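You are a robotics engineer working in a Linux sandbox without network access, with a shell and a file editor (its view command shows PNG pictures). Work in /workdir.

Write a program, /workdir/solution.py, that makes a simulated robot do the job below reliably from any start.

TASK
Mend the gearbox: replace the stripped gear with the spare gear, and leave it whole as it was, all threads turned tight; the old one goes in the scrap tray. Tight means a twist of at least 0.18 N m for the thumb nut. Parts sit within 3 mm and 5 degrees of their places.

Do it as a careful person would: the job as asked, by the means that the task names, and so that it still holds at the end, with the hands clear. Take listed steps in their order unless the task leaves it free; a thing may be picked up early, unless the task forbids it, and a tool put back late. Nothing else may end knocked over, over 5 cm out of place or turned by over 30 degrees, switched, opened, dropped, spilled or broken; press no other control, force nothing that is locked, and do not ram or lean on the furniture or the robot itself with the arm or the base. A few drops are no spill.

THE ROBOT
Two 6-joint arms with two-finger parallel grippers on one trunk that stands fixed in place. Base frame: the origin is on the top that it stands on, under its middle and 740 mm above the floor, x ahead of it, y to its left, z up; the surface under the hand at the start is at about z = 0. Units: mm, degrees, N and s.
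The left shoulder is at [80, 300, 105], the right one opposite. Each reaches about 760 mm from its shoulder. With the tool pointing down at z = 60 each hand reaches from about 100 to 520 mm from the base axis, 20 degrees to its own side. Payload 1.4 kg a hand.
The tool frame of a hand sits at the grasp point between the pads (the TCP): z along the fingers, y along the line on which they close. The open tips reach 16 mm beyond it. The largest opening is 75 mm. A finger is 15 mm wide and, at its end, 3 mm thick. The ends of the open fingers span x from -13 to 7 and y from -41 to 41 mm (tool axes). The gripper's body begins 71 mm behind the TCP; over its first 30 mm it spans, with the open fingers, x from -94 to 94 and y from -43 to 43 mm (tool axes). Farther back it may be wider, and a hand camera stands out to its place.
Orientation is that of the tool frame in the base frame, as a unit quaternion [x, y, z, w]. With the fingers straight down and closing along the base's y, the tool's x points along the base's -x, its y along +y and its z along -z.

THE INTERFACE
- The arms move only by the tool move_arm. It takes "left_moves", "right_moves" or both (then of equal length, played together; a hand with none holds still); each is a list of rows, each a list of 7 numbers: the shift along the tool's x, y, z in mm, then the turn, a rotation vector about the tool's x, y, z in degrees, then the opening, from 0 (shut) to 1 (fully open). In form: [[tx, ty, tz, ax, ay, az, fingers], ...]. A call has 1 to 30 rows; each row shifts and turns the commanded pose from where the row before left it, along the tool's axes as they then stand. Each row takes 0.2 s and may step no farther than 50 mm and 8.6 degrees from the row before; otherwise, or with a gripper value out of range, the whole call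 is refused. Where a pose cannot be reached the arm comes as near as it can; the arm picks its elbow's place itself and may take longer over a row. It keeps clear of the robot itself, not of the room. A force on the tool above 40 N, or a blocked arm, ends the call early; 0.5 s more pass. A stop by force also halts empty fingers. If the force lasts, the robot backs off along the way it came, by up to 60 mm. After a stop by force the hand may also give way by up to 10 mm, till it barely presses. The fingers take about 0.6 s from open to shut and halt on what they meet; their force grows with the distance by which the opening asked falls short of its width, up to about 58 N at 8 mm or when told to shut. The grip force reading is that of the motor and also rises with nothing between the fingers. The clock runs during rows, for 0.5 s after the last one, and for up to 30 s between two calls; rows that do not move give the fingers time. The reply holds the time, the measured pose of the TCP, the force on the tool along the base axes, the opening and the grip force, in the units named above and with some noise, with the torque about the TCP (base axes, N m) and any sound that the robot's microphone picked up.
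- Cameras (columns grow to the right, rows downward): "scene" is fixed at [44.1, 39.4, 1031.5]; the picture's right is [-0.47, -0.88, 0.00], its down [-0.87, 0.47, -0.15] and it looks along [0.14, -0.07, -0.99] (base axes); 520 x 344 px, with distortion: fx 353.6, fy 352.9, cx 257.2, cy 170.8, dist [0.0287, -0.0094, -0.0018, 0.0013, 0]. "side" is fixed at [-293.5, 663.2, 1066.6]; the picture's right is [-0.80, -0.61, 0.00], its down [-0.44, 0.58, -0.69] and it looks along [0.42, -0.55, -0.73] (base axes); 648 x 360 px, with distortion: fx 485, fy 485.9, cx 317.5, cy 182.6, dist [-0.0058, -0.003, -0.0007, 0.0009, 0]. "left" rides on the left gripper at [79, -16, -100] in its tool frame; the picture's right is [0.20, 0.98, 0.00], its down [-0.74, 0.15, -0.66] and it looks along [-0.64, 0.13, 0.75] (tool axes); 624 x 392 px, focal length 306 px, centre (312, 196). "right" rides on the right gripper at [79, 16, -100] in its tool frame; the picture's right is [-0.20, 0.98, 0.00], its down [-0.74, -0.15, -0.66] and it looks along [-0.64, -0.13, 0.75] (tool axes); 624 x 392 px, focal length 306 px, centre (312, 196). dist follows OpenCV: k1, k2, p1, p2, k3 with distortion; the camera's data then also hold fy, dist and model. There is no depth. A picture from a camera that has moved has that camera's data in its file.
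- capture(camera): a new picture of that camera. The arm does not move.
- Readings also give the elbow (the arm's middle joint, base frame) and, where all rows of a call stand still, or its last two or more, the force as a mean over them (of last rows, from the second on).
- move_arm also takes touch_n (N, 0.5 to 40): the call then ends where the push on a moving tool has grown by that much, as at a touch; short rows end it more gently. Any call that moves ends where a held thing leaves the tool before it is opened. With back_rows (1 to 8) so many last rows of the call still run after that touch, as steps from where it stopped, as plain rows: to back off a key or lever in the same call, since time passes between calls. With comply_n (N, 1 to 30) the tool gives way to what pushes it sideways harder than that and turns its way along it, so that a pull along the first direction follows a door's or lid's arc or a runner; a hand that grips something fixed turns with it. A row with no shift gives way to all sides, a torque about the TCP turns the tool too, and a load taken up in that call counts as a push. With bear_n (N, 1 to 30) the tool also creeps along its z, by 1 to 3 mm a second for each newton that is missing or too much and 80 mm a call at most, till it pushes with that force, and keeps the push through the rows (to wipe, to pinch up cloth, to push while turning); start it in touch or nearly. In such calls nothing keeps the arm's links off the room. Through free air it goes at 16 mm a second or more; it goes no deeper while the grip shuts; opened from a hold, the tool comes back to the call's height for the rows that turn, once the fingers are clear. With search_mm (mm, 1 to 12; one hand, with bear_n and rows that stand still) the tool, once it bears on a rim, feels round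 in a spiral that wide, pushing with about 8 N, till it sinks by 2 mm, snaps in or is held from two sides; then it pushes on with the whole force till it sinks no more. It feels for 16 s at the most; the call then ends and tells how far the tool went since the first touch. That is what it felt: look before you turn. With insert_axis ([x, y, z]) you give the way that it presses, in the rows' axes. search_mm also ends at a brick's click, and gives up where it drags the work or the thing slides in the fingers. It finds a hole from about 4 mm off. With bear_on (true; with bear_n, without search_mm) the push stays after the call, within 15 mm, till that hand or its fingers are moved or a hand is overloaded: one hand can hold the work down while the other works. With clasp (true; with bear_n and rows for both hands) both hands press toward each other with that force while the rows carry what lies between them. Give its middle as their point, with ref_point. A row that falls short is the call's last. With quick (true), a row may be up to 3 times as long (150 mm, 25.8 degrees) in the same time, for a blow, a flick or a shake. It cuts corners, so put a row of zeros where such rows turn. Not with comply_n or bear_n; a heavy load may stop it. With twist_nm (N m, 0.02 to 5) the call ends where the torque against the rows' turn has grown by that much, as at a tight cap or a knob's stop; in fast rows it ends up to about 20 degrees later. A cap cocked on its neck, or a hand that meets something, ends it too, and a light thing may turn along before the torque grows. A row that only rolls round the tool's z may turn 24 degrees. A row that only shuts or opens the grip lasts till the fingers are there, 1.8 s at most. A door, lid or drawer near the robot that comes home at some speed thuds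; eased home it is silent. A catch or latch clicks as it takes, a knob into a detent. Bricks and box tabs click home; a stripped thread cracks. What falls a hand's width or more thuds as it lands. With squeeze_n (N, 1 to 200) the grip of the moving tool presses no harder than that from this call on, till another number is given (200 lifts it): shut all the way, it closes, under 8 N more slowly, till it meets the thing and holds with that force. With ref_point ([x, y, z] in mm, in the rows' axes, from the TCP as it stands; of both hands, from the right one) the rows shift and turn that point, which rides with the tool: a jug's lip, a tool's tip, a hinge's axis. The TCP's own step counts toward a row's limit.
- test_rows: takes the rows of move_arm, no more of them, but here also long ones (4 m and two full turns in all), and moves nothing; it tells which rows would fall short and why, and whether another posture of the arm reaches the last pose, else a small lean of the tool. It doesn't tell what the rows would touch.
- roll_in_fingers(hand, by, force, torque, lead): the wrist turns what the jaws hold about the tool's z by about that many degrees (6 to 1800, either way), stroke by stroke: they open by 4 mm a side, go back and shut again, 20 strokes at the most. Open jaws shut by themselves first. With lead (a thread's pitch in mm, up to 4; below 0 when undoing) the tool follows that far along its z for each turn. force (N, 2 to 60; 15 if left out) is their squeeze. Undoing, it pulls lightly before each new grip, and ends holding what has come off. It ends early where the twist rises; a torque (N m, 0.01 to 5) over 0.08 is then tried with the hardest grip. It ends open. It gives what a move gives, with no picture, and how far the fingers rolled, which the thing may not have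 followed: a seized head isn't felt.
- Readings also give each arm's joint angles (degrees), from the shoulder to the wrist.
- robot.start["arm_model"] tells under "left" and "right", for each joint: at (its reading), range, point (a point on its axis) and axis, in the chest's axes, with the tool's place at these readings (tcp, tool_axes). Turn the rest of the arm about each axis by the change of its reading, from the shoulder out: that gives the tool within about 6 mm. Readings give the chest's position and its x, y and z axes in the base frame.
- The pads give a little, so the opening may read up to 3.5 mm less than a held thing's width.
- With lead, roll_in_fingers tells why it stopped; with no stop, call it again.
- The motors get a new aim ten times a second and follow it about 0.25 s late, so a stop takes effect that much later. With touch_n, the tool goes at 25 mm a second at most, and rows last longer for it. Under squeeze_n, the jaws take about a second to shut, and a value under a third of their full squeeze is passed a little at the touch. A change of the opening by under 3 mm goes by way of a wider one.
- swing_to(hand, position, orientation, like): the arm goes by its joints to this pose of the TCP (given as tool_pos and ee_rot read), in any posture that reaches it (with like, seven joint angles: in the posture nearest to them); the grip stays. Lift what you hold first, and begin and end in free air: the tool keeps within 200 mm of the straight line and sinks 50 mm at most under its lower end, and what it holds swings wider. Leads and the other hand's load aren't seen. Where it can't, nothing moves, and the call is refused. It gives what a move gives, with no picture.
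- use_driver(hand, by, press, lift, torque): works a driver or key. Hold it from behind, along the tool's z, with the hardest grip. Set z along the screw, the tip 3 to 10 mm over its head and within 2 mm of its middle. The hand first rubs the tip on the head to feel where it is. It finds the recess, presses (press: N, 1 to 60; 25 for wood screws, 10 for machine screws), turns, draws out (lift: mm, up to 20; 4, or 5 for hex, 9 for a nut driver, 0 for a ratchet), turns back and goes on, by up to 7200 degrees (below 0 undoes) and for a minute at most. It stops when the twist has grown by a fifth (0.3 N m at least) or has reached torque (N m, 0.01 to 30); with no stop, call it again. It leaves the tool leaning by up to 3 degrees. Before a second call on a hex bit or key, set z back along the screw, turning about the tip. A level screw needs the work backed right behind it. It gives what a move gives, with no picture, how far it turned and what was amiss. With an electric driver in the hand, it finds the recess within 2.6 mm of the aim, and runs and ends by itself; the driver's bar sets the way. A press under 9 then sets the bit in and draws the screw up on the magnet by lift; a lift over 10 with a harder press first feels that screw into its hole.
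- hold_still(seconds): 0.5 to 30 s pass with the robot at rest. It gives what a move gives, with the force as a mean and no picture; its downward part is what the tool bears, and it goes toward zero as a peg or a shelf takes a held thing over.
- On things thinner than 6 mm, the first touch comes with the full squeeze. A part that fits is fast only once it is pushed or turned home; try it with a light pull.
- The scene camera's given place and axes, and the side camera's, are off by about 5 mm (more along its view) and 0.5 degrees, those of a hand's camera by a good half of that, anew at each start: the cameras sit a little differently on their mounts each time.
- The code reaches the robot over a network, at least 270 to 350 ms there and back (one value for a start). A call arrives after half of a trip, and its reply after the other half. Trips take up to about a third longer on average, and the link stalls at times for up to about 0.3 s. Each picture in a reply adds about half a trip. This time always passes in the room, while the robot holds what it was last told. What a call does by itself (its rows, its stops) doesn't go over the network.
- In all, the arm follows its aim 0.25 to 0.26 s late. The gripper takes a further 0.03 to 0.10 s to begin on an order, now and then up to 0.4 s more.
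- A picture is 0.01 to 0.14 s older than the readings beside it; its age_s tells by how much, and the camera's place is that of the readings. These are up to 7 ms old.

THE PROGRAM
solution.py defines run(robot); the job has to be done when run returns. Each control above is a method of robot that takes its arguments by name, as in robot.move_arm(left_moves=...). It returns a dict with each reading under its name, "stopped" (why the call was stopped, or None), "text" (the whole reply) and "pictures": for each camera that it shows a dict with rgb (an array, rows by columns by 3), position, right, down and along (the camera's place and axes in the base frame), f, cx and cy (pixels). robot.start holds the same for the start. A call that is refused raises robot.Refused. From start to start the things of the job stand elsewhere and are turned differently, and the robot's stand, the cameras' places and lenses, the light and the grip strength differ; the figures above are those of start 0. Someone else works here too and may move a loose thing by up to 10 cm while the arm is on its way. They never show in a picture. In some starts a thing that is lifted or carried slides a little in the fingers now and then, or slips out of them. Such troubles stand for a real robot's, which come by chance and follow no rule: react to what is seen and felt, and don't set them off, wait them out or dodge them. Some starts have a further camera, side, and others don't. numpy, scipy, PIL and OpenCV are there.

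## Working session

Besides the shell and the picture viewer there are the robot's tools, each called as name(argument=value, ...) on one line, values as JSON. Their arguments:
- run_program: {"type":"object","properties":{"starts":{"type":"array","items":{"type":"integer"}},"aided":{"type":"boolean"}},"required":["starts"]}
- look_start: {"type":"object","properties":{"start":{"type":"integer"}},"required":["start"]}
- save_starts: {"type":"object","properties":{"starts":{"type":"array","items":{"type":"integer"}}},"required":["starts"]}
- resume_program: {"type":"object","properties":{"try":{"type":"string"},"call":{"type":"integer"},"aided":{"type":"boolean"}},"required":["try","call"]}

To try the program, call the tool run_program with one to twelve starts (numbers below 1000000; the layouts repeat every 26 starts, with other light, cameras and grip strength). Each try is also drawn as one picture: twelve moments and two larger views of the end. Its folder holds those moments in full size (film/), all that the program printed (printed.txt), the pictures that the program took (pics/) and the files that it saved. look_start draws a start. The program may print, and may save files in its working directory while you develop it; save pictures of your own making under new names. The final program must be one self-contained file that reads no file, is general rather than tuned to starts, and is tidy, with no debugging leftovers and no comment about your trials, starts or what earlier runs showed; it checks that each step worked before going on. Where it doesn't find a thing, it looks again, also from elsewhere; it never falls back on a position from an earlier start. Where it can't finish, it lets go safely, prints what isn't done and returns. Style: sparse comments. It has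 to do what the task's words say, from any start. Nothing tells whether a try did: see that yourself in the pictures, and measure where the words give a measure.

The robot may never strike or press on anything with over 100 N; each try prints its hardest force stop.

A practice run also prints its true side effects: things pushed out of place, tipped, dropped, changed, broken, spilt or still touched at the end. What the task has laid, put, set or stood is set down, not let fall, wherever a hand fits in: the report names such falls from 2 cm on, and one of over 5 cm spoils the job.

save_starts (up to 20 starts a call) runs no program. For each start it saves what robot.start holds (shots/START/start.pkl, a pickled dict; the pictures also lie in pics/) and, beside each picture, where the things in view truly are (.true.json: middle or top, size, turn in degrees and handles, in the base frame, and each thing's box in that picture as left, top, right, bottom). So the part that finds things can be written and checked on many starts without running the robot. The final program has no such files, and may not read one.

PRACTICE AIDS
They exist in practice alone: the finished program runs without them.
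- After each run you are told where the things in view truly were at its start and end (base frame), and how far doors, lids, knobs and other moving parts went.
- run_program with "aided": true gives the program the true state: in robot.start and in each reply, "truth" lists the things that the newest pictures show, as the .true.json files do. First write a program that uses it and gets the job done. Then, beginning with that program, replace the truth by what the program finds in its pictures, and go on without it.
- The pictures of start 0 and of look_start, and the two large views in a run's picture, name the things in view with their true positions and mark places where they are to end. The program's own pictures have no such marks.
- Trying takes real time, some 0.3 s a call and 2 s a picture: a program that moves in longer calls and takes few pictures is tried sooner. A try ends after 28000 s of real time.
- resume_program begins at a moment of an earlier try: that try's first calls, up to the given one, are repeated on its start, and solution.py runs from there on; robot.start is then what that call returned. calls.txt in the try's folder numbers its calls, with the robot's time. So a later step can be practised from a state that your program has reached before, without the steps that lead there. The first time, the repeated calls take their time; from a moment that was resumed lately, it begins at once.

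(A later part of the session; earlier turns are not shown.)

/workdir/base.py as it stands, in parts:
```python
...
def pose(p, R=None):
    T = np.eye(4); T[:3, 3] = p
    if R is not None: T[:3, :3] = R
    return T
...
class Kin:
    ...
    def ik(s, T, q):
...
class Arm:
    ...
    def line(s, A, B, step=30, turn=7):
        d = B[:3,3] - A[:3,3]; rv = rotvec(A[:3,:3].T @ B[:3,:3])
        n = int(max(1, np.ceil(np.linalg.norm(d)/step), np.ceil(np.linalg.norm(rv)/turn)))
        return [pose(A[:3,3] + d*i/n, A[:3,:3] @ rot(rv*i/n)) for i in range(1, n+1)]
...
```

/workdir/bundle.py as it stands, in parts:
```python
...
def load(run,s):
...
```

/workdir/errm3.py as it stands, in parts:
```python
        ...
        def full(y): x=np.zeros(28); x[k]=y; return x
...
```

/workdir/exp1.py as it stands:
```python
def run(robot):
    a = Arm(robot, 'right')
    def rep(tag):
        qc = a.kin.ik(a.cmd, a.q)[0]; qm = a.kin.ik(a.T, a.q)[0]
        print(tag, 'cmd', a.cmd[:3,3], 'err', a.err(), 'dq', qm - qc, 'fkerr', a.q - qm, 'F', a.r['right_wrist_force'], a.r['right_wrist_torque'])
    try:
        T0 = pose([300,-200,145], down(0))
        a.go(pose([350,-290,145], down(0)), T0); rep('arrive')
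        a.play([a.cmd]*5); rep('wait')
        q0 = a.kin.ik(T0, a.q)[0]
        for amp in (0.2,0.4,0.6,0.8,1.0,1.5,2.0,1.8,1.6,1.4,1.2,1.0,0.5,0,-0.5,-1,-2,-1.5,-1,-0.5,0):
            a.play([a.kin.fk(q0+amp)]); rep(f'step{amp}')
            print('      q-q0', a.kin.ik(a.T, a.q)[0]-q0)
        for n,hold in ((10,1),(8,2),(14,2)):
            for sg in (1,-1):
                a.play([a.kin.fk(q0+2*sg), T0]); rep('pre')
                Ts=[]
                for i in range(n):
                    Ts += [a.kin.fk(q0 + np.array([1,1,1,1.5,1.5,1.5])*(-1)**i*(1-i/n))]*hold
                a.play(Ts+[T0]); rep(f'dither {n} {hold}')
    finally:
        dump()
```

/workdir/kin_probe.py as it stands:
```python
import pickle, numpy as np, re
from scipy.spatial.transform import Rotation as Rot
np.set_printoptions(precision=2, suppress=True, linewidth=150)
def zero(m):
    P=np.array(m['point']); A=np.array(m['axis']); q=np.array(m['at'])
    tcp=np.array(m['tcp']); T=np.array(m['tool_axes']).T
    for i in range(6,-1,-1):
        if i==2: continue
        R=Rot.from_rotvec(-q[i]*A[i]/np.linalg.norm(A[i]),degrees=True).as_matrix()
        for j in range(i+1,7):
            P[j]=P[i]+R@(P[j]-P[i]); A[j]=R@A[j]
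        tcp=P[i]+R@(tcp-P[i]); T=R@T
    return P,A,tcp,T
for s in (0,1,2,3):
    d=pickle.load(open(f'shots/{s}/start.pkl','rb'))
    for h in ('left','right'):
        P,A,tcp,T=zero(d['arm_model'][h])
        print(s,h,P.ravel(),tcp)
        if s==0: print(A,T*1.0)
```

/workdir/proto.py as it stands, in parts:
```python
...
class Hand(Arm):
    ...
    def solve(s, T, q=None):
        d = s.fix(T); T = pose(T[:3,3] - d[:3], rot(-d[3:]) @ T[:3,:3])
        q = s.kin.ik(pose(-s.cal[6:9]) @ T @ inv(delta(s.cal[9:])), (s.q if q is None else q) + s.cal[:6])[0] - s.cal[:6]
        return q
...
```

View /workdir/v/a.png

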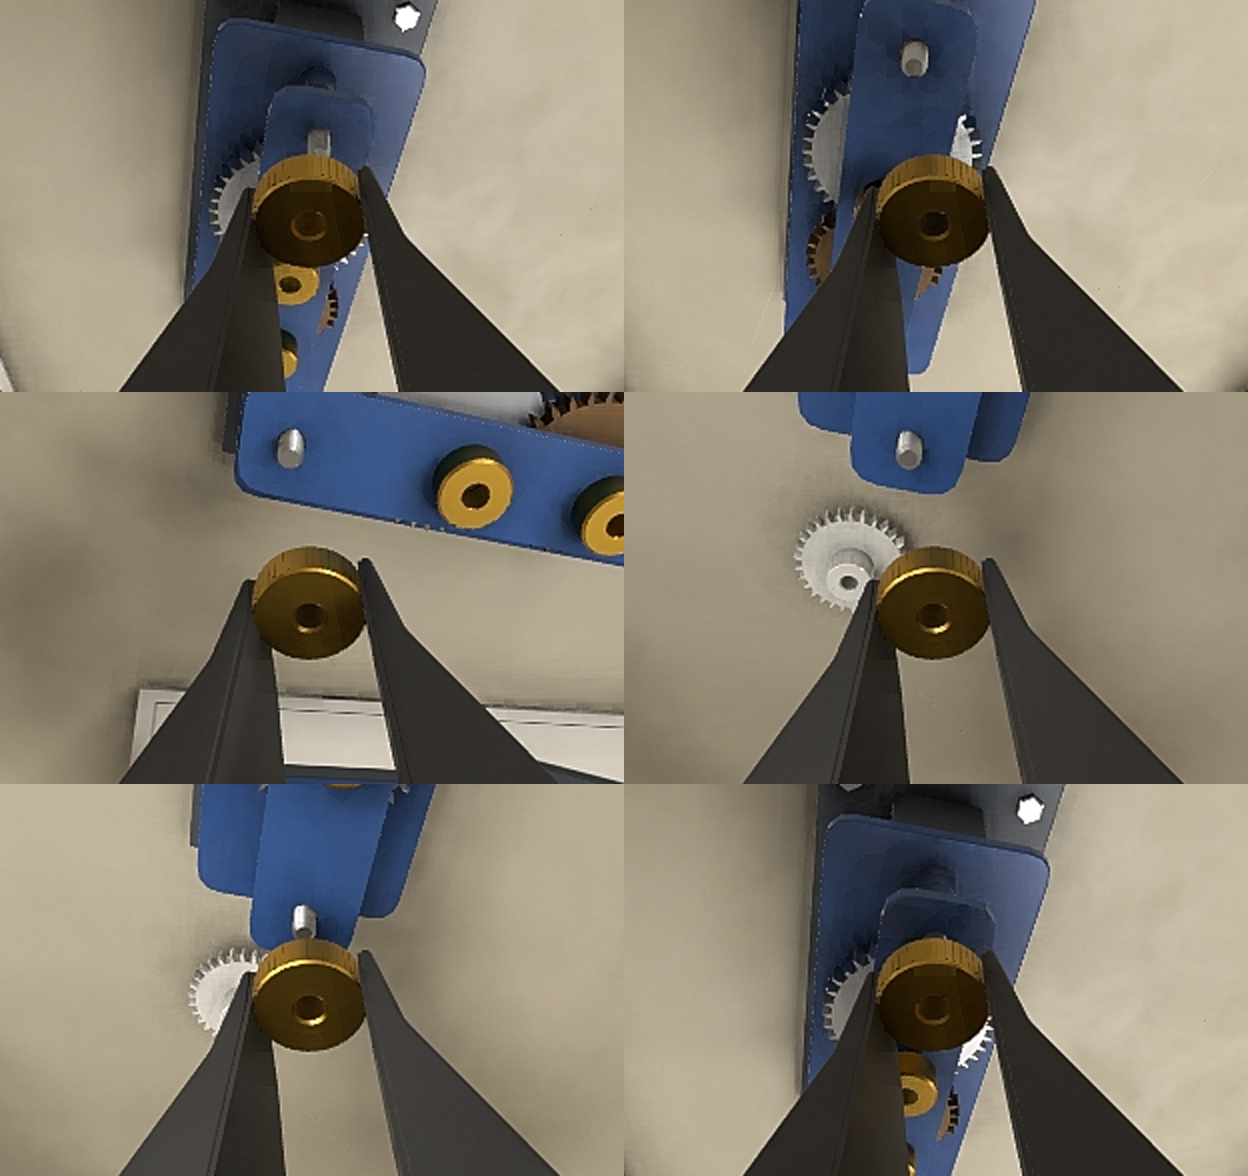

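```bash
cd /workdir; cat > lay.py <<'EOF'
import json, glob, numpy as np, cv2
def things(s):
    T={}
    for f in sorted(glob.glob(f'shots/{s}/pics/*.true.json')):
        for t in json.load(open(f))['things']:
            T.setdefault(t['name'], t)
    return T
if __name__=='__main__':
    ims=[]
    for s in range(26):
        T=things(s)
        if s+26<40:
            for k,v in things(s+26).items(): T.setdefault(k,v)
        im=np.full((300,420,3),255,np.uint8)
        P=lambda x,y:(int(210-y*.3),int(240-x*.3))
        def box(c,sz,yaw,col):
            a=np.radians(yaw);R=np.array([[np.cos(a),-np.sin(a)],[np.sin(a),np.cos(a)]])
            pts=[P(*(np.array(c[:2])+R@[i*sz[0]/2,j*sz[1]/2])) for i,j in((1,1),(1,-1),(-1,-1),(-1,1))]
            cv2.polylines(im,[np.array(pts)],True,col,1)
        for n,t in T.items():
            if 'centre' not in t: continue
            if n=='bearing plate': box(t['centre'],(192,80),t['yaw'],(255,0,0))
            elif n=='spare gear': cv2.circle(im,P(*t['centre'][:2]),7,(0,160,0),-1)
            elif n=='scrap tray': box(t['centre'],t['size'],t['yaw'],(0,0,255))
            elif n in('thumb nut','output gear','stripped gear','motor pinion'): pass
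            else: box(t['centre'],t['size'],t['yaw'],(0,0,0))
        for y in(300,-300): box((45,y),(72,200),0,(128,128,128)); 
        cv2.circle(im,P(0,0),12,(128,128,128),-1)
        sd=300 if T['bearing plate']['centre'][1]>0 else -300
        cv2.circle(im,P(60,sd),int(.3*400),(200,200,200),1); cv2.circle(im,P(60,sd),int(.3*140),(200,200,200),1)
        cv2.putText(im,str(s),(5,20),0,.6,(0,0,0),1); cv2.rectangle(im,(0,0),(419,299),(0,0,0),1)
        ims.append(im[20:280,40:380].copy()); cv2.putText(ims[-1],str(s),(5,20),0,.6,(0,0,0),1)
        tr=T.get('scrap tray'); 
        print(s, T['bearing plate']['centre'][:2], T['bearing plate']['yaw'], 'spare', T['spare gear']['centre'][:2], 'tray', tr and tr['centre'][:2], tr and round(np.hypot(tr['centre'][0]-60, tr['centre'][1]-sd)), 'leaf', T['gearbox leaflet']['centre'][:2], T['gearbox leaflet']['yaw'])
    ims+= [ims[0]*0+255]*4
    cv2.imwrite('v/a.png', np.vstack([np.hstack(ims[i*5:i*5+5]) for i in range(6)]))
EOF
python3 lay.py
```

```text
0 [280.0, -137.0] -90.0 spare [268.0, -291.0] tray [145.0, 133.0] 441 leaf [520.0, -37.0] -83.0
1 [330.0, -146.0] -45.0 spare [352.0, -379.0] tray [161.0, -19.0] 299 leaf [485.0, 14.0] -48.0
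2 [349.0, 165.0] -135.0 spare [163.0, 73.0] tray [540.0, 256.0] 482 leaf [552.0, -19.0] -128.0
3 [349.0, 165.0] -135.0 spare [257.0, 362.0] tray [487.0, 332.0] 428 leaf [621.0, 69.0] -121.0
4 [230.0, -137.0] -90.0 spare [311.0, -361.0] tray [103.0, 126.0] 428 leaf [537.0, -24.0] -86.0
5 [278.0, 94.0] -135.0 spare [148.0, -54.0] tray [386.0, 307.0] 326 leaf [576.0, -18.0] -147.0
6 [349.0, 165.0] -135.0 spare [140.0, 87.0] tray [420.0, 448.0] 389 leaf [599.0, 41.0] -148.0
7 [280.0, -87.0] -90.0 spare [174.0, -381.0] tray [197.0, 184.0] 503 leaf [585.0, -80.0] -84.0
8 [330.0, -87.0] -90.0 spare [277.0, -395.0] tray [276.0, 221.0] 564 leaf [550.0, 42.0] -92.0
9 [278.0, 94.0] -135.0 spare [400.0, 180.0] tray [469.0, 311.0] 409 leaf [516.0, -29.0] -154.0
10 [278.0, 94.0] -135.0 spare [259.0, -58.0] tray [428.0, 224.0] 376 leaf [554.0, -50.0] -126.0
11 [330.0, -237.0] -90.0 spare [272.0, -370.0] tray [179.0, -71.0] 258 leaf [546.0, -207.0] -95.0
12 [330.0, -87.0] -90.0 spare [218.0, -222.0] tray [361.0, 195.0] 579 leaf [533.0, -133.0] -82.0
13 [330.0, -146.0] -45.0 spare [159.0, -163.0] tray [170.0, -1.0] 319 leaf [482.0, 96.0] -40.0
14 [349.0, 165.0] -135.0 spare [184.0, -40.0] tray [549.0, 260.0] 491 leaf [567.0, -43.0] -134.0
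15 [349.0, 165.0] -135.0 spare [133.0, 124.0] tray [495.0, 341.0] 437 leaf [540.0, -10.0] -131.0
16 [278.0, 94.0] -135.0 spare [199.0, 149.0] tray [332.0, 321.0] 273 leaf [519.0, 13.0] -125.0
17 [330.0, -217.0] -45.0 spare [252.0, -463.0] tray [165.0, -100.0] 226 leaf [437.0, 28.0] -54.0
18 [349.0, 165.0] -135.0 spare [245.0, 4.0] tray [449.0, 378.0] 397 leaf [513.0, -3.0] -137.0
19 [330.0, -237.0] -90.0 spare [414.0, -256.0] tray [177.0, -84.0] 246 leaf [562.0, -233.0] -90.0
20 [330.0, -87.0] -90.0 spare [291.0, -277.0] tray [333.0, 186.0] 557 leaf [568.0, 38.0] -95.0
21 [349.0, 165.0] -135.0 spare [311.0, -20.0] tray [477.0, 365.0] 422 leaf [600.0, 17.0] -144.0
22 [349.0, 165.0] -135.0 spare [40.0, 118.0] tray [484.0, 282.0] 424 leaf [596.0, 31.0] -138.0
23 [280.0, -87.0] -90.0 spare [229.0, -389.0] tray [293.0, 200.0] 552 leaf [559.0, 13.0] -102.0
24 [280.0, -87.0] -90.0 spare [273.0, -277.0] tray [375.0, 194.0] 586 leaf [618.0, -113.0] -90.0
25 [330.0, -146.0] -45.0 spare [195.0, -342.0] tray [169.0, -10.0] 310 leaf [441.0, 31.0] -55.0
```

View /workdir/v/a.png

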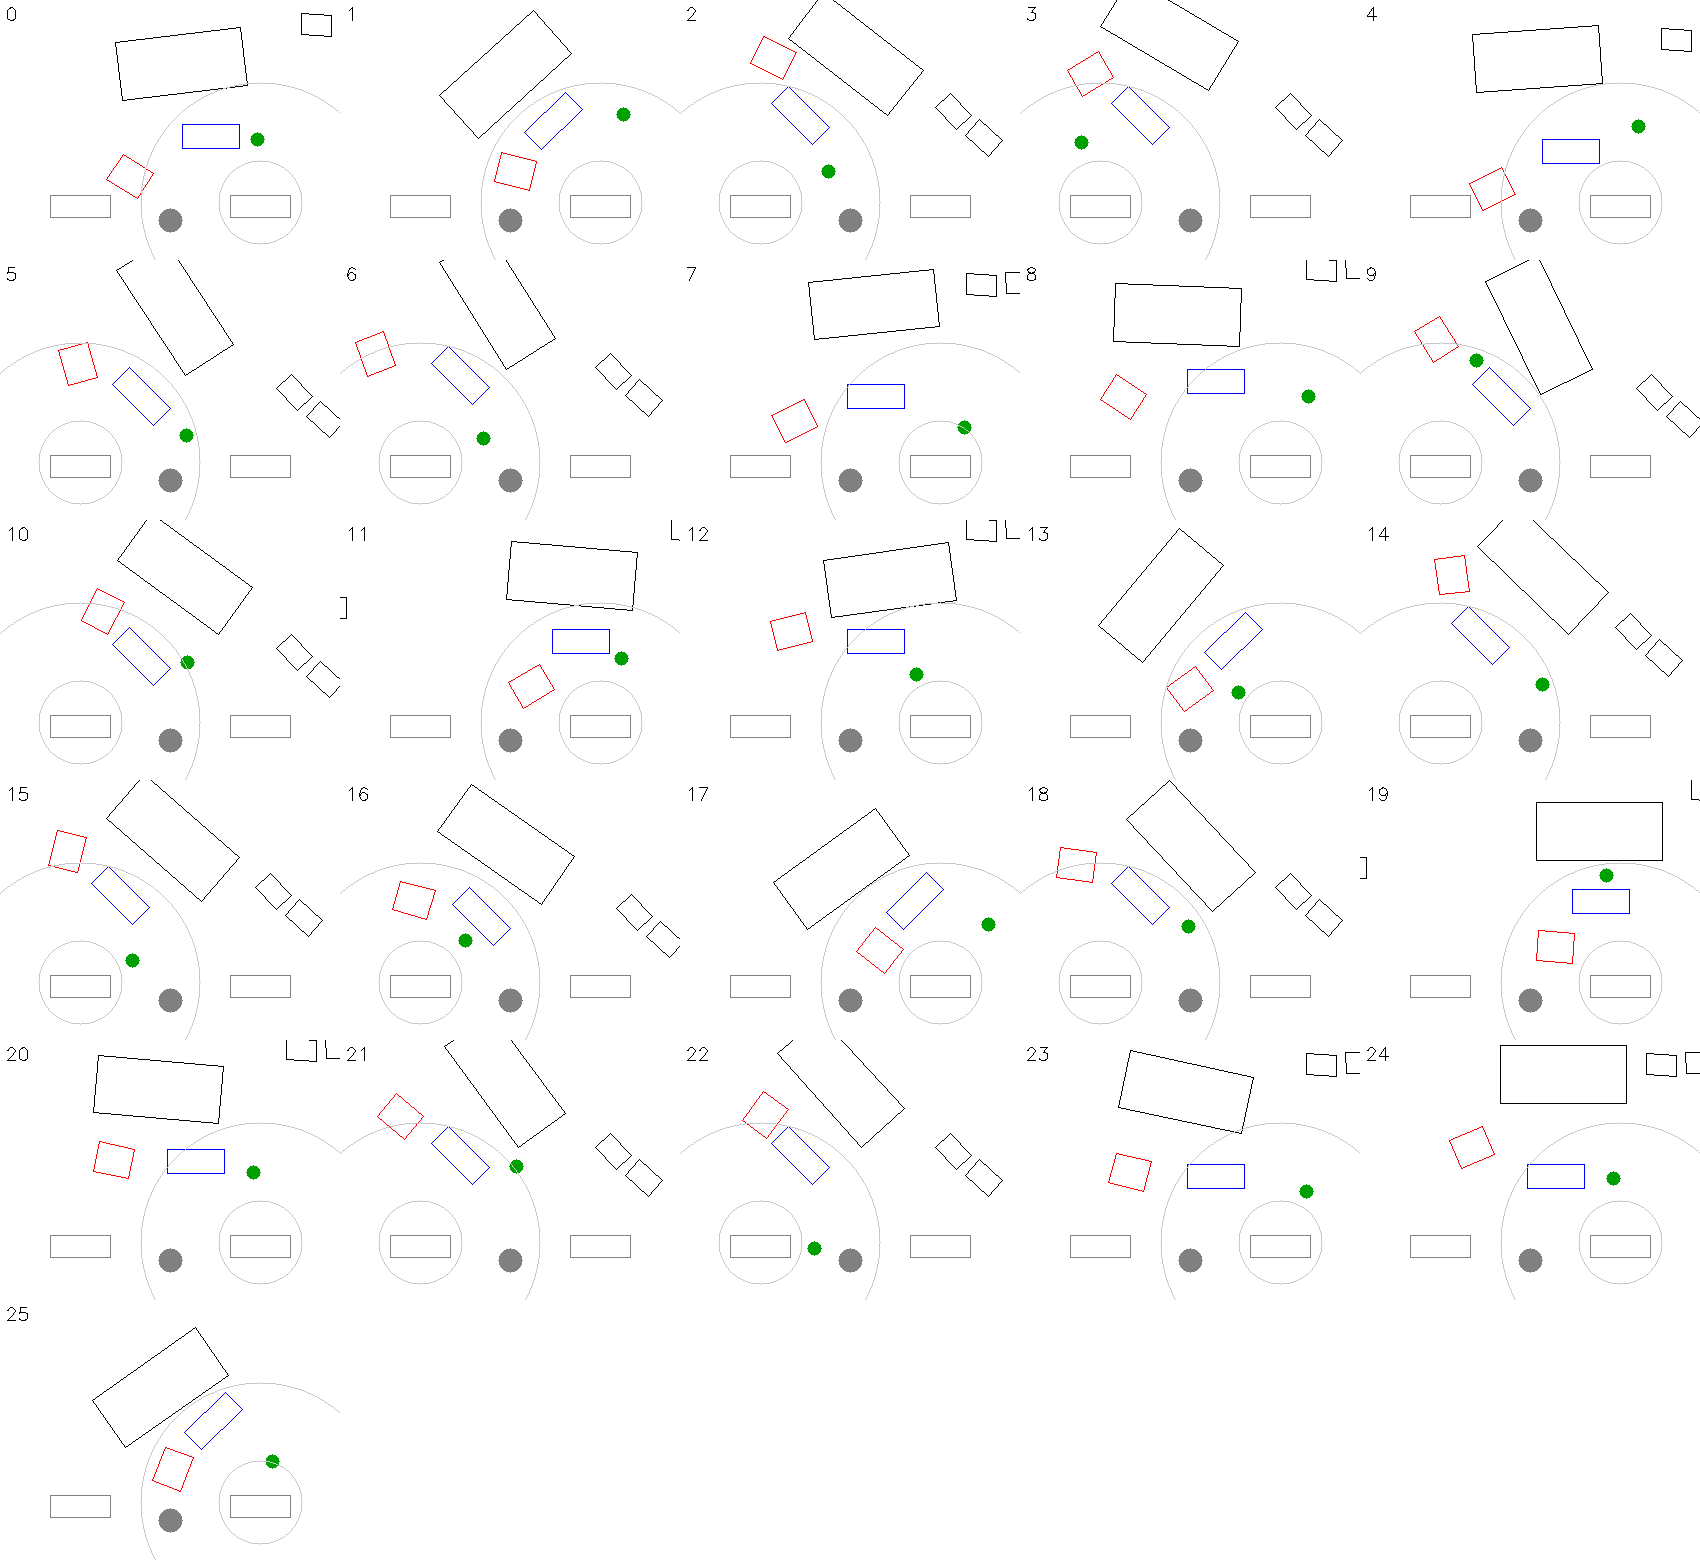

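```bash
cd /workdir; cat > fric.py <<'EOF'
from base import *
import sys
st = pickle.load(open('shots/0/start.pkl','rb')); k = Kin(st,'right')
R=[]
for run in ('007_start0','008_start0'):
    L = pickle.load(open(f'runs/{run}/log.pkl','rb')); prev=None
    for e in L:
        if e['kind']!='move': continue
        q = np.array(e['r']['right_joint angles'])[[0,1,3,4,5,6]]
        T = pose(e['r']['right_tool_pos'], Rot.from_quat(e['r']['right_ee_rot']).as_matrix())
        q = k.ik(T,q)[0]; c = k.ik(e['cmd'], q)[0]
        if prev is not None and e['r']['right_width']>35 and prev[2]>35: R.append((c-prev[1], q-prev[0], c-q, prev[1]-prev[0]))
        prev=(q,c,e['r']['right_width'])
R=np.array(R); print(R.shape)
im=np.full((800,1200,3),255,np.uint8)
for j in range(6):
    ox,oy=200+400*(j%3),200+400*(j//3)
    cv2.line(im,(ox-190,oy),(ox+190,oy),(0,0,0)); cv2.line(im,(ox,oy-190),(ox,oy+190),(0,0,0))
    for t in (-.5,.5): cv2.line(im,(ox-190,int(oy-t*200)),(ox+190,int(oy-t*200)),(200,200,200)); cv2.line(im,(int(ox+t*150),oy-190),(int(ox+t*150),oy+190),(200,200,200))
    for dc,dq,lag,lag0 in R[:,:,j]:
        x=np.clip(dc+lag0,-1.2,1.2)
        cv2.circle(im,(int(ox+x*150),int(oy-lag*200)),3,(0,0,255) if abs(dq)>.05 else (255,0,0),-1)
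cv2.imwrite('v/a.png',im)
EOF
python3 fric.py
```

```text
(84, 4, 6)
```

View /workdir/v/a.png

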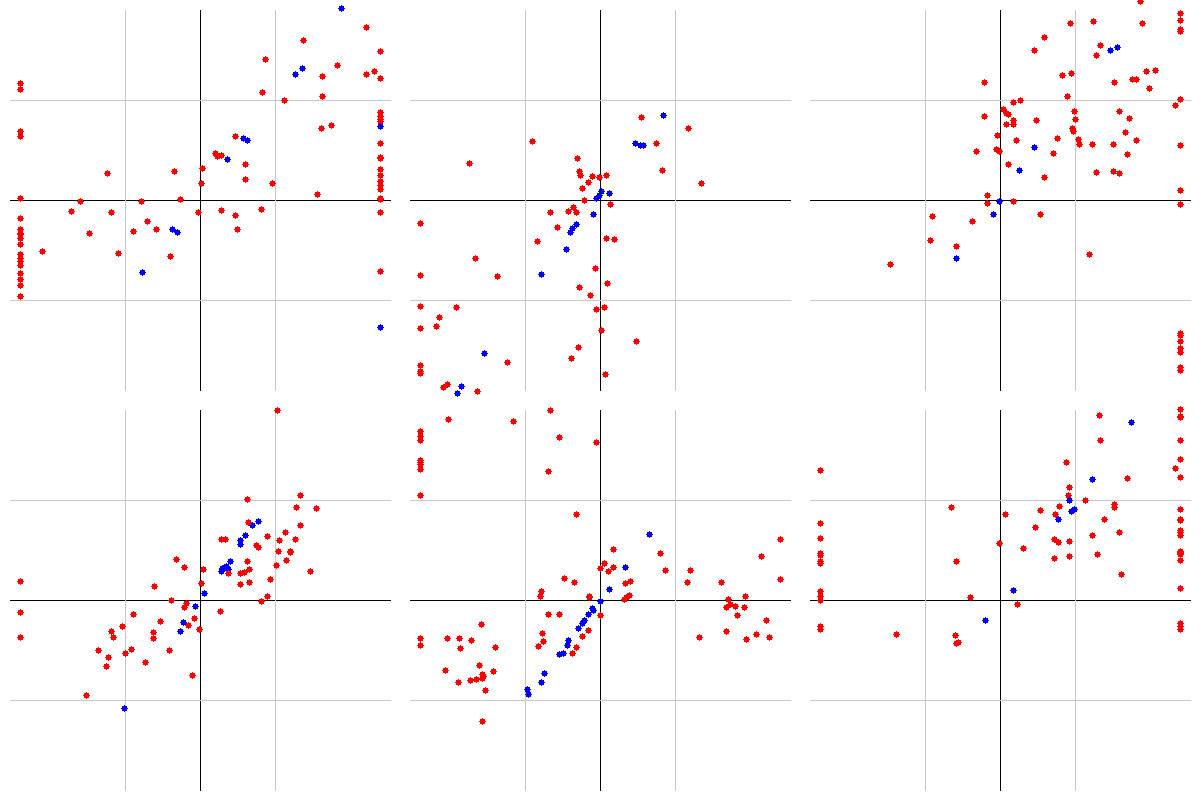

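```bash
cd /workdir; cat > fric2.py <<'EOF'
from base import *
import sys
st = pickle.load(open('shots/0/start.pkl','rb')); k = Kin(st,'right')
L = pickle.load(open(f'runs/007_start0/log.pkl','rb')); prev=None
n=0
for e in L:
    if e['kind']!='move': continue
    q = np.array(e['r']['right_joint angles'])[[0,1,3,4,5,6]]
    T = pose(e['r']['right_tool_pos'], Rot.from_quat(e['r']['right_ee_rot']).as_matrix())
    q1 = k.ik(T,q)[0]; c = k.ik(e['cmd'], q)[0]
    if prev is not None and e['r']['right_width']>35 and prev[2]>35 and n<45: print('dq', q1-prev[0], 'lag', c-q1, 'ik-q', q1-q); n+=1
    prev=(q1,c,e['r']['right_width'])
EOF
python3 fric2.py
```

```text
dq [21.61 -6.65 10.86 -4.35 -0.15 -0.52] lag [ 0.42 -0.64  0.5  -0.06  0.16 -0.17] ik-q [ 0.06 -0.02 -0.11  0.13  0.04  0.06]
dq [ 10.79 -12.16  11.68  -2.72  -1.3  -76.9 ] lag [ 0.21 -0.12 -0.02  0.09 -0.19 -0.13] ik-q [-0.05  0.02 -0.03  0.12  0.05 -0.04]
dq [-17.68   0.03  -0.27   0.59   0.08 131.61] lag [-0.48  0.03 -0.2   0.14 -0.27 -0.13] ik-q [-0.03 -0.05  0.    0.11  0.03 -0.03]
dq [-3.83  0.09 -0.06  0.14 -0.2  26.3 ] lag [-0.33 -0.02 -0.23  0.13 -0.07 -0.12] ik-q [ 0.04 -0.06  0.05  0.05  0.03  0.08]
dq [-0.79  0.27  6.45 -6.78  0.06 -0.06] lag [-0.26  0.15  0.05 -0.19 -0.18 -0.21] ik-q [ 0.05  0.1  -0.11  0.17 -0.    0.02]
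dq [ 0.08 -0.13  0.34 -0.37  0.   -0.07] lag [-0.28  0.41 -0.07 -0.07 -0.27 -0.22] ik-q [ 0.03 -0.13  0.04  0.1   0.   -0.06]
dq [-21.89   0.31  -0.02  -0.13   1.22 157.34] lag [-0.4  -0.34  0.15  0.3  -0.17 -0.15] ik-q [ 0.04 -0.12  0.1  -0.02 -0.02  0.03]
dq [-0.79 -0.3   0.18  0.37 -0.27 -0.12] lag [-0.01 -0.38  0.11  0.24 -0.07 -0.18] ik-q [ 0.05 -0.02 -0.01  0.05  0.01  0.01]
dq [ 0.21 -0.21  0.09  0.04  0.08 -0.21] lag [ 0.1  -0.21 -0.01  0.15 -0.08  0.01] ik-q [-0.05 -0.03 -0.02  0.18 -0.01 -0.  ]
dq [-22.16   0.47  -0.37   0.43   1.   157.23] lag [-0.19 -0.42  0.43  0.02 -0.08  0.06] ik-q [ 0.13 -0.07  0.01  0.1   0.09  0.12]
dq [-0.02 -0.54  0.62 -0.    0.08  0.14] lag [-0.36 -0.29  0.23  0.03 -0.24 -0.02] ik-q [ 0.11 -0.11  0.04  0.1   0.07  0.06]
dq [-21.96   0.23  -0.1    0.11   1.   157.19] lag [-0.17 -0.19  0.02  0.27 -0.16  0.24] ik-q [ 0.01 -0.09  0.02  0.04 -0.04 -0.06]
dq [-22.08   0.41  -0.25   0.13   0.5  157.33] lag [-0.17 -0.48  0.24  0.26  0.09  0.23] ik-q [-0.09 -0.02 -0.02  0.08 -0.08 -0.15]
dq [-0.24 -0.42  0.14  0.28  0.16  0.17] lag [-0.11 -0.54  0.34  0.24  0.01  0.29] ik-q [-0.03  0.06 -0.07  0.06 -0.02 -0.08]
dq [-21.96   0.52  -0.03  -0.15   0.85 157.13] lag [-0.27 -0.55  0.26  0.3  -0.19  0.35] ik-q [-0.1   0.03 -0.08  0.08 -0.04 -0.02]
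dq [-0.28 -0.46  0.25  0.37 -0.    0.29] lag [-0.27 -0.63  0.28  0.24 -0.37  0.4 ] ik-q [ 0.03 -0.03 -0.02  0.05  0.06 -0.03]
dq [-22.24   0.3   -0.19  -0.02   0.89 156.91] lag [-0.15 -0.44  0.3   0.32 -0.02  0.4 ] ik-q [ 0.08 -0.1  -0.02  0.09 -0.01  0.02]
dq [-0.14 -1.05  0.87  0.18  0.01  0.68] lag [-0.15  0.18 -0.27  0.46 -0.05  0.13] ik-q [ 0.03 -0.05 -0.06  0.07  0.01  0.  ]
dq [ 0.01  0.6  -0.41  0.38  0.07  0.  ] lag [-0.16  0.08 -0.32  0.2  -0.15 -0.1 ] ik-q [ 0.04 -0.16  0.04  0.05  0.08  0.01]
dq [-0.32  0.3  -0.37 -0.07 -0.34 -0.79] lag [ 0.14 -0.2  -0.08  0.08  0.11  0.46] ik-q [ 0.03 -0.06 -0.03  0.08 -0.06  0.02]
dq [-21.75   0.66  -0.29   0.06   1.32 157.33] lag [-0.43 -0.65  0.38  0.13 -0.19  0.2 ] ik-q [ 0.06  0.02 -0.01  0.08  0.06  0.13]
dq [-0.8  -0.93  0.62 -0.01 -0.17  0.1 ] lag [-0.06 -0.38  0.14  0.28 -0.21  0.29] ik-q [-0.04 -0.01  0.01  0.07 -0.01 -0.07]
dq [ 0.31 -0.03  0.03  0.    0.01  0.15] lag [-0.08 -0.12 -0.07  0.39 -0.23  0.21] ik-q [-0.03 -0.04  0.04  0.07  0.   -0.12]
dq [-21.93   0.57  -0.33   0.37   1.22 157.3 ] lag [-0.22 -0.54  0.38  0.1  -0.1   0.24] ik-q [ 0.05 -0.02 -0.02  0.05  0.08  0.08]
dq [-0.29 -0.48  0.48  0.01 -0.01  0.03] lag [-0.16 -0.59  0.28  0.19 -0.2   0.44] ik-q [0.07 0.   0.06 0.05 0.07 0.02]
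dq [-21.84   0.95  -0.31   0.34   1.18 157.54] lag [-0.31 -0.71  0.4   0.17 -0.2   0.23] ik-q [ 0.07 -0.03  0.01  0.01  0.06  0.15]
dq [-0.75 -0.88  0.67 -0.02 -0.42 -0.07] lag [ 0.13 -0.53  0.13  0.37  0.02  0.52] ik-q [-0.08 -0.01  0.08 -0.01 -0.06 -0.12]
dq [ 0.4  -0.02 -0.06  0.23  0.17  0.3 ] lag [ 0.08 -0.37 -0.02  0.3   0.02  0.46] ik-q [ 0.02 -0.03  0.02  0.12  0.02  0.08]
dq [-0.1   0.03 -0.07 -0.03 -0.08 -0.1 ] lag [ 0.22 -0.25 -0.11  0.3   0.14  0.56] ik-q [ 0.02 -0.1   0.04  0.09 -0.07 -0.02]
dq [-21.8    0.91  -0.53   0.13   0.94 157.02] lag [-0.29 -0.87  0.42  0.32 -0.03  0.4 ] ik-q [ 0.06 -0.08  0.08 -0.01 -0.01  0.08]
dq [-0.53 -0.91  0.5   0.33 -0.08  0.46] lag [-0.06 -0.83  0.34  0.3   0.01  0.34] ik-q [-0.07 -0.1  -0.02  0.13 -0.09 -0.06]
dq [-21.74   0.59   0.05   0.01   0.88 157.24] lag [-0.37 -0.74  0.44  0.17 -0.04  0.32] ik-q [ 0.03 -0.11  0.05  0.05 -0.   -0.05]
dq [-0.57 -0.62  0.28  0.18 -0.    0.42] lag [-0.17 -0.86  0.6   0.15 -0.07  0.23] ik-q [-0.04 -0.13  0.04  0.03 -0.    0.07]
dq [ 0.05  0.02 -0.01 -0.   -0.   -0.1 ] lag [-0.06 -0.97  0.75  0.14 -0.1   0.26] ik-q [ 0.02 -0.02  0.02  0.03 -0.   -0.03]
dq [-21.83   0.61  -0.4    0.24   1.   157.73] lag [-0.19 -0.79  0.49  0.34 -0.04  0.34] ik-q [-0.04 -0.1   0.06  0.07 -0.    0.04]
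dq [-0.38 -0.72  0.34  0.15 -0.09 -0.13] lag [-0.01 -0.87  0.64  0.52  0.02  0.8 ] ik-q [-0.03 -0.02 -0.    0.12  0.01  0.01]
dq [0.2  0.01 0.17 0.29 0.01 0.51] lag [-0.05 -0.93  0.59  0.37  0.05  0.66] ik-q [ 0.07 -0.01 -0.03  0.11 -0.09  0.02]
dq [-21.71   0.72  -0.15  -0.36   0.85 157.85] lag [-0.09 -1.05  0.63  0.2   0.    0.7 ] ik-q [ 0.   -0.04 -0.02  0.04  0.01  0.02]
dq [-0.04 -0.76  0.33  0.42  0.01  0.79] lag [-0.15 -1.35  0.93 -0.01 -0.01  0.61] ik-q [-0.03  0.1  -0.1   0.16 -0.08 -0.09]
dq [-21.85   0.92  -0.27   0.     0.72 157.39] lag [ 0.01 -1.19  0.89  0.16  0.09  0.8 ] ik-q [ 0.   -0.11  0.02  0.09  0.02  0.13]
dq [-0.14 -1.07  0.94  0.12  0.01  0.69] lag [ 0.16 -1.3   0.84  0.19  0.16  0.91] ik-q [ 0.06  0.02 -0.05  0.11  0.03  0.01]
dq [-22.01   0.53  -0.52   0.16   0.95 157.72] lag [ 0.32 -1.11  0.75  0.14  0.02  0.95] ik-q [-0.01 -0.19  0.06  0.01 -0.01  0.07]
dq [ 0.01 -1.01  0.64  0.19 -0.15  0.58] lag [ 0.63 -1.2   0.85  0.08  0.18  1.32] ik-q [-0.    0.01  0.    0.1   0.04  0.06]
dq [-21.78   1.02  -0.41  -0.27   1.27 157.3 ] lag [ 0.34 -1.36  0.88  0.16  0.1   1.29] ik-q [-0.03 -0.04  0.01  0.01  0.01  0.03]
dq [ 0.02 -1.53  0.87  0.24  0.11  1.33] lag [ 0.66 -1.18  0.9   0.09  0.09  1.26] ik-q [ 0.09  0.02 -0.03  0.15  0.02  0.06]
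```

```bash
mkdir -p /workdir/old && cd /workdir && mv bundle* errm* exp1.py exp2.py fing* kin_probe.py rough.py fric* old/ 2>/dev/null; mkdir -p src; cat > src/a_geo.py <<'EOF'
"""Replace the stripped gear of the gearbox. Units are mm, degrees and N; poses are 4x4 matrices."""
import cv2
import numpy as np
from scipy.spatial.transform import Rotation

inv, norm = np.linalg.inv, np.linalg.norm


class Trouble(Exception):
    """A step cannot be finished."""


class Dropped(Trouble):
    """The part has left the fingers."""


# ---------------------------------------------------------------- geometry

def rot(vector):
    return cv2.Rodrigues(np.radians(np.array(vector, float)))[0]


def rotvec(R):
    return Rotation.from_matrix(R).as_rotvec(degrees=True)


def pose(position=(0, 0, 0), R=None):
    T = np.eye(4)
    T[:3, 3] = position
    if R is not None:
        T[:3, :3] = R
    return T


def delta(x):
    return pose(x[:3], rot(x[3:]))


def spin(angle):
    return pose(R=rot([0, 0, angle]))


def raised(T, height):
    return pose([0, 0, height]) @ T


def apply(T, X):
    return np.asarray(X, float) @ T[:3, :3].T + T[:3, 3]


def gap(A, B):
    """Shift and turn, in base axes, that take pose A to pose B."""
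    return np.r_[B[:3, 3] - A[:3, 3], rotvec(B[:3, :3] @ A[:3, :3].T)]


def nudged(T, x):
    return pose(T[:3, 3] + x[:3], rot(x[3:]) @ T[:3, :3])


def bearing(v):
    return np.degrees(np.arctan2(v[1], v[0]))


def wrap(angle, period=360):
    return (angle + period / 2) % period - period / 2


def slant(T):
    return np.degrees(np.arccos(np.clip(T[2, 2], -1, 1)))


def circle(count, start=0):
    angle = np.radians(start + np.arange(count) * 360 / count)
    return np.c_[np.cos(angle), np.sin(angle)]


DOWN = pose(R=np.diag([-1., 1, -1]))


def refine(residual, x, sigma, weight=1, scale=None, rounds=4):
    """Gauss-Newton with a zero-mean prior; with a scale, large residuals count less."""
    for _ in range(rounds):
        r = residual(x)
        J = np.stack([(residual(x + .01 * e) - r) / .01 for e in np.eye(len(x))], 1)
        w = weight * np.ones(len(r))
        if scale:
            w /= (1 + (r / scale) ** 2) ** 2 * 4 * scale ** 2
        H = J.T @ (J * w[:, None]) + np.diag(1 / sigma ** 2)
        x = x - np.linalg.solve(H, J.T @ (w * r) + x / sigma ** 2)
    return x, H


JOINTS = [0, 1, 3, 4, 5, 6]


class Kinematics:
    def __init__(self, start, side):
        model, chest = start['arm_model'][side], np.array(start['chest position'])
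        self.zero, self.limits = np.array(model['at'])[JOINTS], np.array(model['range'])[JOINTS]
        self.points = np.array(model['point'])[JOINTS] + chest
        self.axes = np.array(model['axis'])[JOINTS]
        self.axes /= norm(self.axes, axis=1)[:, None]
        self.tool = pose(model['tcp'] + chest, Rotation.from_matrix(np.array(model['tool_axes']).T).as_matrix())

    def chain(self, q):
        T, axes, points = np.eye(4), [], []
        for axis, point, angle in zip(self.axes, self.points, q - self.zero):
            axes.append(T[:3, :3] @ axis)
            points.append(apply(T, point))
            R = rot(axis * angle)
            T = T @ pose(point - R @ point, R)
        return T @ self.tool, np.array(axes), np.array(points)

    def forward(self, q):
        return self.chain(q)[0]

    def inverse(self, goal, q):
        """Joint angles near q for the pose, or None."""
        for _ in range(30):
            T, axes, points = self.chain(q)
            error = gap(T, goal)
            if np.abs(error).max() < 1e-3:
                return q
            J = np.vstack([np.radians(np.cross(axes, T[:3, 3] - points).T), axes.T])
            step = np.linalg.solve(J.T @ J + 1e-4 * np.eye(6), J.T @ error)
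            q = q + step * min(1, 20 / np.abs(step).max())
        return None

    def margin(self, q):
        return -99 if q is None else np.minimum(q - self.limits[:, 0], self.limits[:, 1] - q).min()
EOF
python3 - <<'EOF'
import pickle, numpy as np, json
np.set_printoptions(precision=2, suppress=True, linewidth=170)
st = pickle.load(open('/workdir/shots/0/start.pkl','rb'))
print(json.dumps(st['arm_model']['right']))
for c,p in st['pictures'].items(): print(c, {k:(v if k!='rgb' else v.shape) for k,v in p.items()})
EOF
```

```text
{"at": [0.33, 26.63, 0.0, 73.71, 81.61, 89.79, 0.48], "range": [[-148.0, 173.0], [-88.0, 118.0], [0.0, 0.0], [2.0, 175.0], [-88.0, 88.0], [2.0, 178.0], [-118.0, 118.0]], "point": [[60.0, -300.0, -40.9], [80.0, -299.9, 0.0], [80.0, -299.9, 0.0], [198.3, -299.2, 236.0], [450.1, -297.7, 251.1], [487.1, -297.5, 175.8], [446.4, -297.6, 141.9]], "axis": [[0.0, 0.0, 1.0], [-0.0058, 1.0, 0.0], [0.0, 0.0, 0.0], [-0.0058, 1.0, 0.0], [-0.0058, 1.0, 0.0], [-0.9994, -0.0058, 0.034], [-0.034, 0.0035, -0.9994]], "slides": [false, false, false, false, false, false, false], "tcp": [398.0, -297.0, 12.4], "tool_axes": [[-0.9994, 0.0025, 0.034], [0.0026, 1.0, 0.0034], [-0.034, 0.0035, -0.9994]]}
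scene {'position': array([  44.1,   39.4, 1031.5]), 'right': array([-0.47, -0.88,  0.  ]), 'down': array([-0.87,  0.47, -0.15]), 'along': array([ 0.14, -0.07, -0.99]), 'f': 353.6, 'cx': 257.2, 'cy': 170.8, 'fy': 352.9, 'dist': array([ 0.03, -0.01, -0.  ,  0.  ,  0.  ]), 'model': 'radial', 'age_s': 0.12, 'rgb': (344, 520, 3)}
right {'position': array([ 323.7, -281.7,  220.6]), 'right': array([ 0.21,  0.98, -0.  ]), 'down': array([ 0.76, -0.16,  0.63]), 'along': array([ 0.62, -0.13, -0.78]), 'f': 305.7, 'cx': 312.0, 'cy': 196.0, 'age_s': 0.023, 'rgb': (392, 624, 3)}
left {'position': array([321. , 280.9, 211.1]), 'right': array([-0.2 ,  0.98,  0.  ]), 'down': array([0.75, 0.16, 0.64]), 'along': array([ 0.62,  0.13, -0.77]), 'f': 305.7, 'cx': 312.0, 'cy': 196.0, 'age_s': 0.028, 'rgb': (392, 624, 3)}
side {'position': array([-293.5,  663.2, 1066.6]), 'right': array([-0.8 , -0.61,  0.  ]), 'down': array([-0.44,  0.58, -0.69]), 'along': array([ 0.42, -0.55, -0.73]), 'f': 485.0, 'cx': 317.5, 'cy': 182.6, 'fy': 485.9, 'dist': array([-0.01, -0.  , -0.  ,  0.  ,  0.  ]), 'model': 'radial', 'age_s': 0.122, 'rgb': (360, 648, 3)}
```

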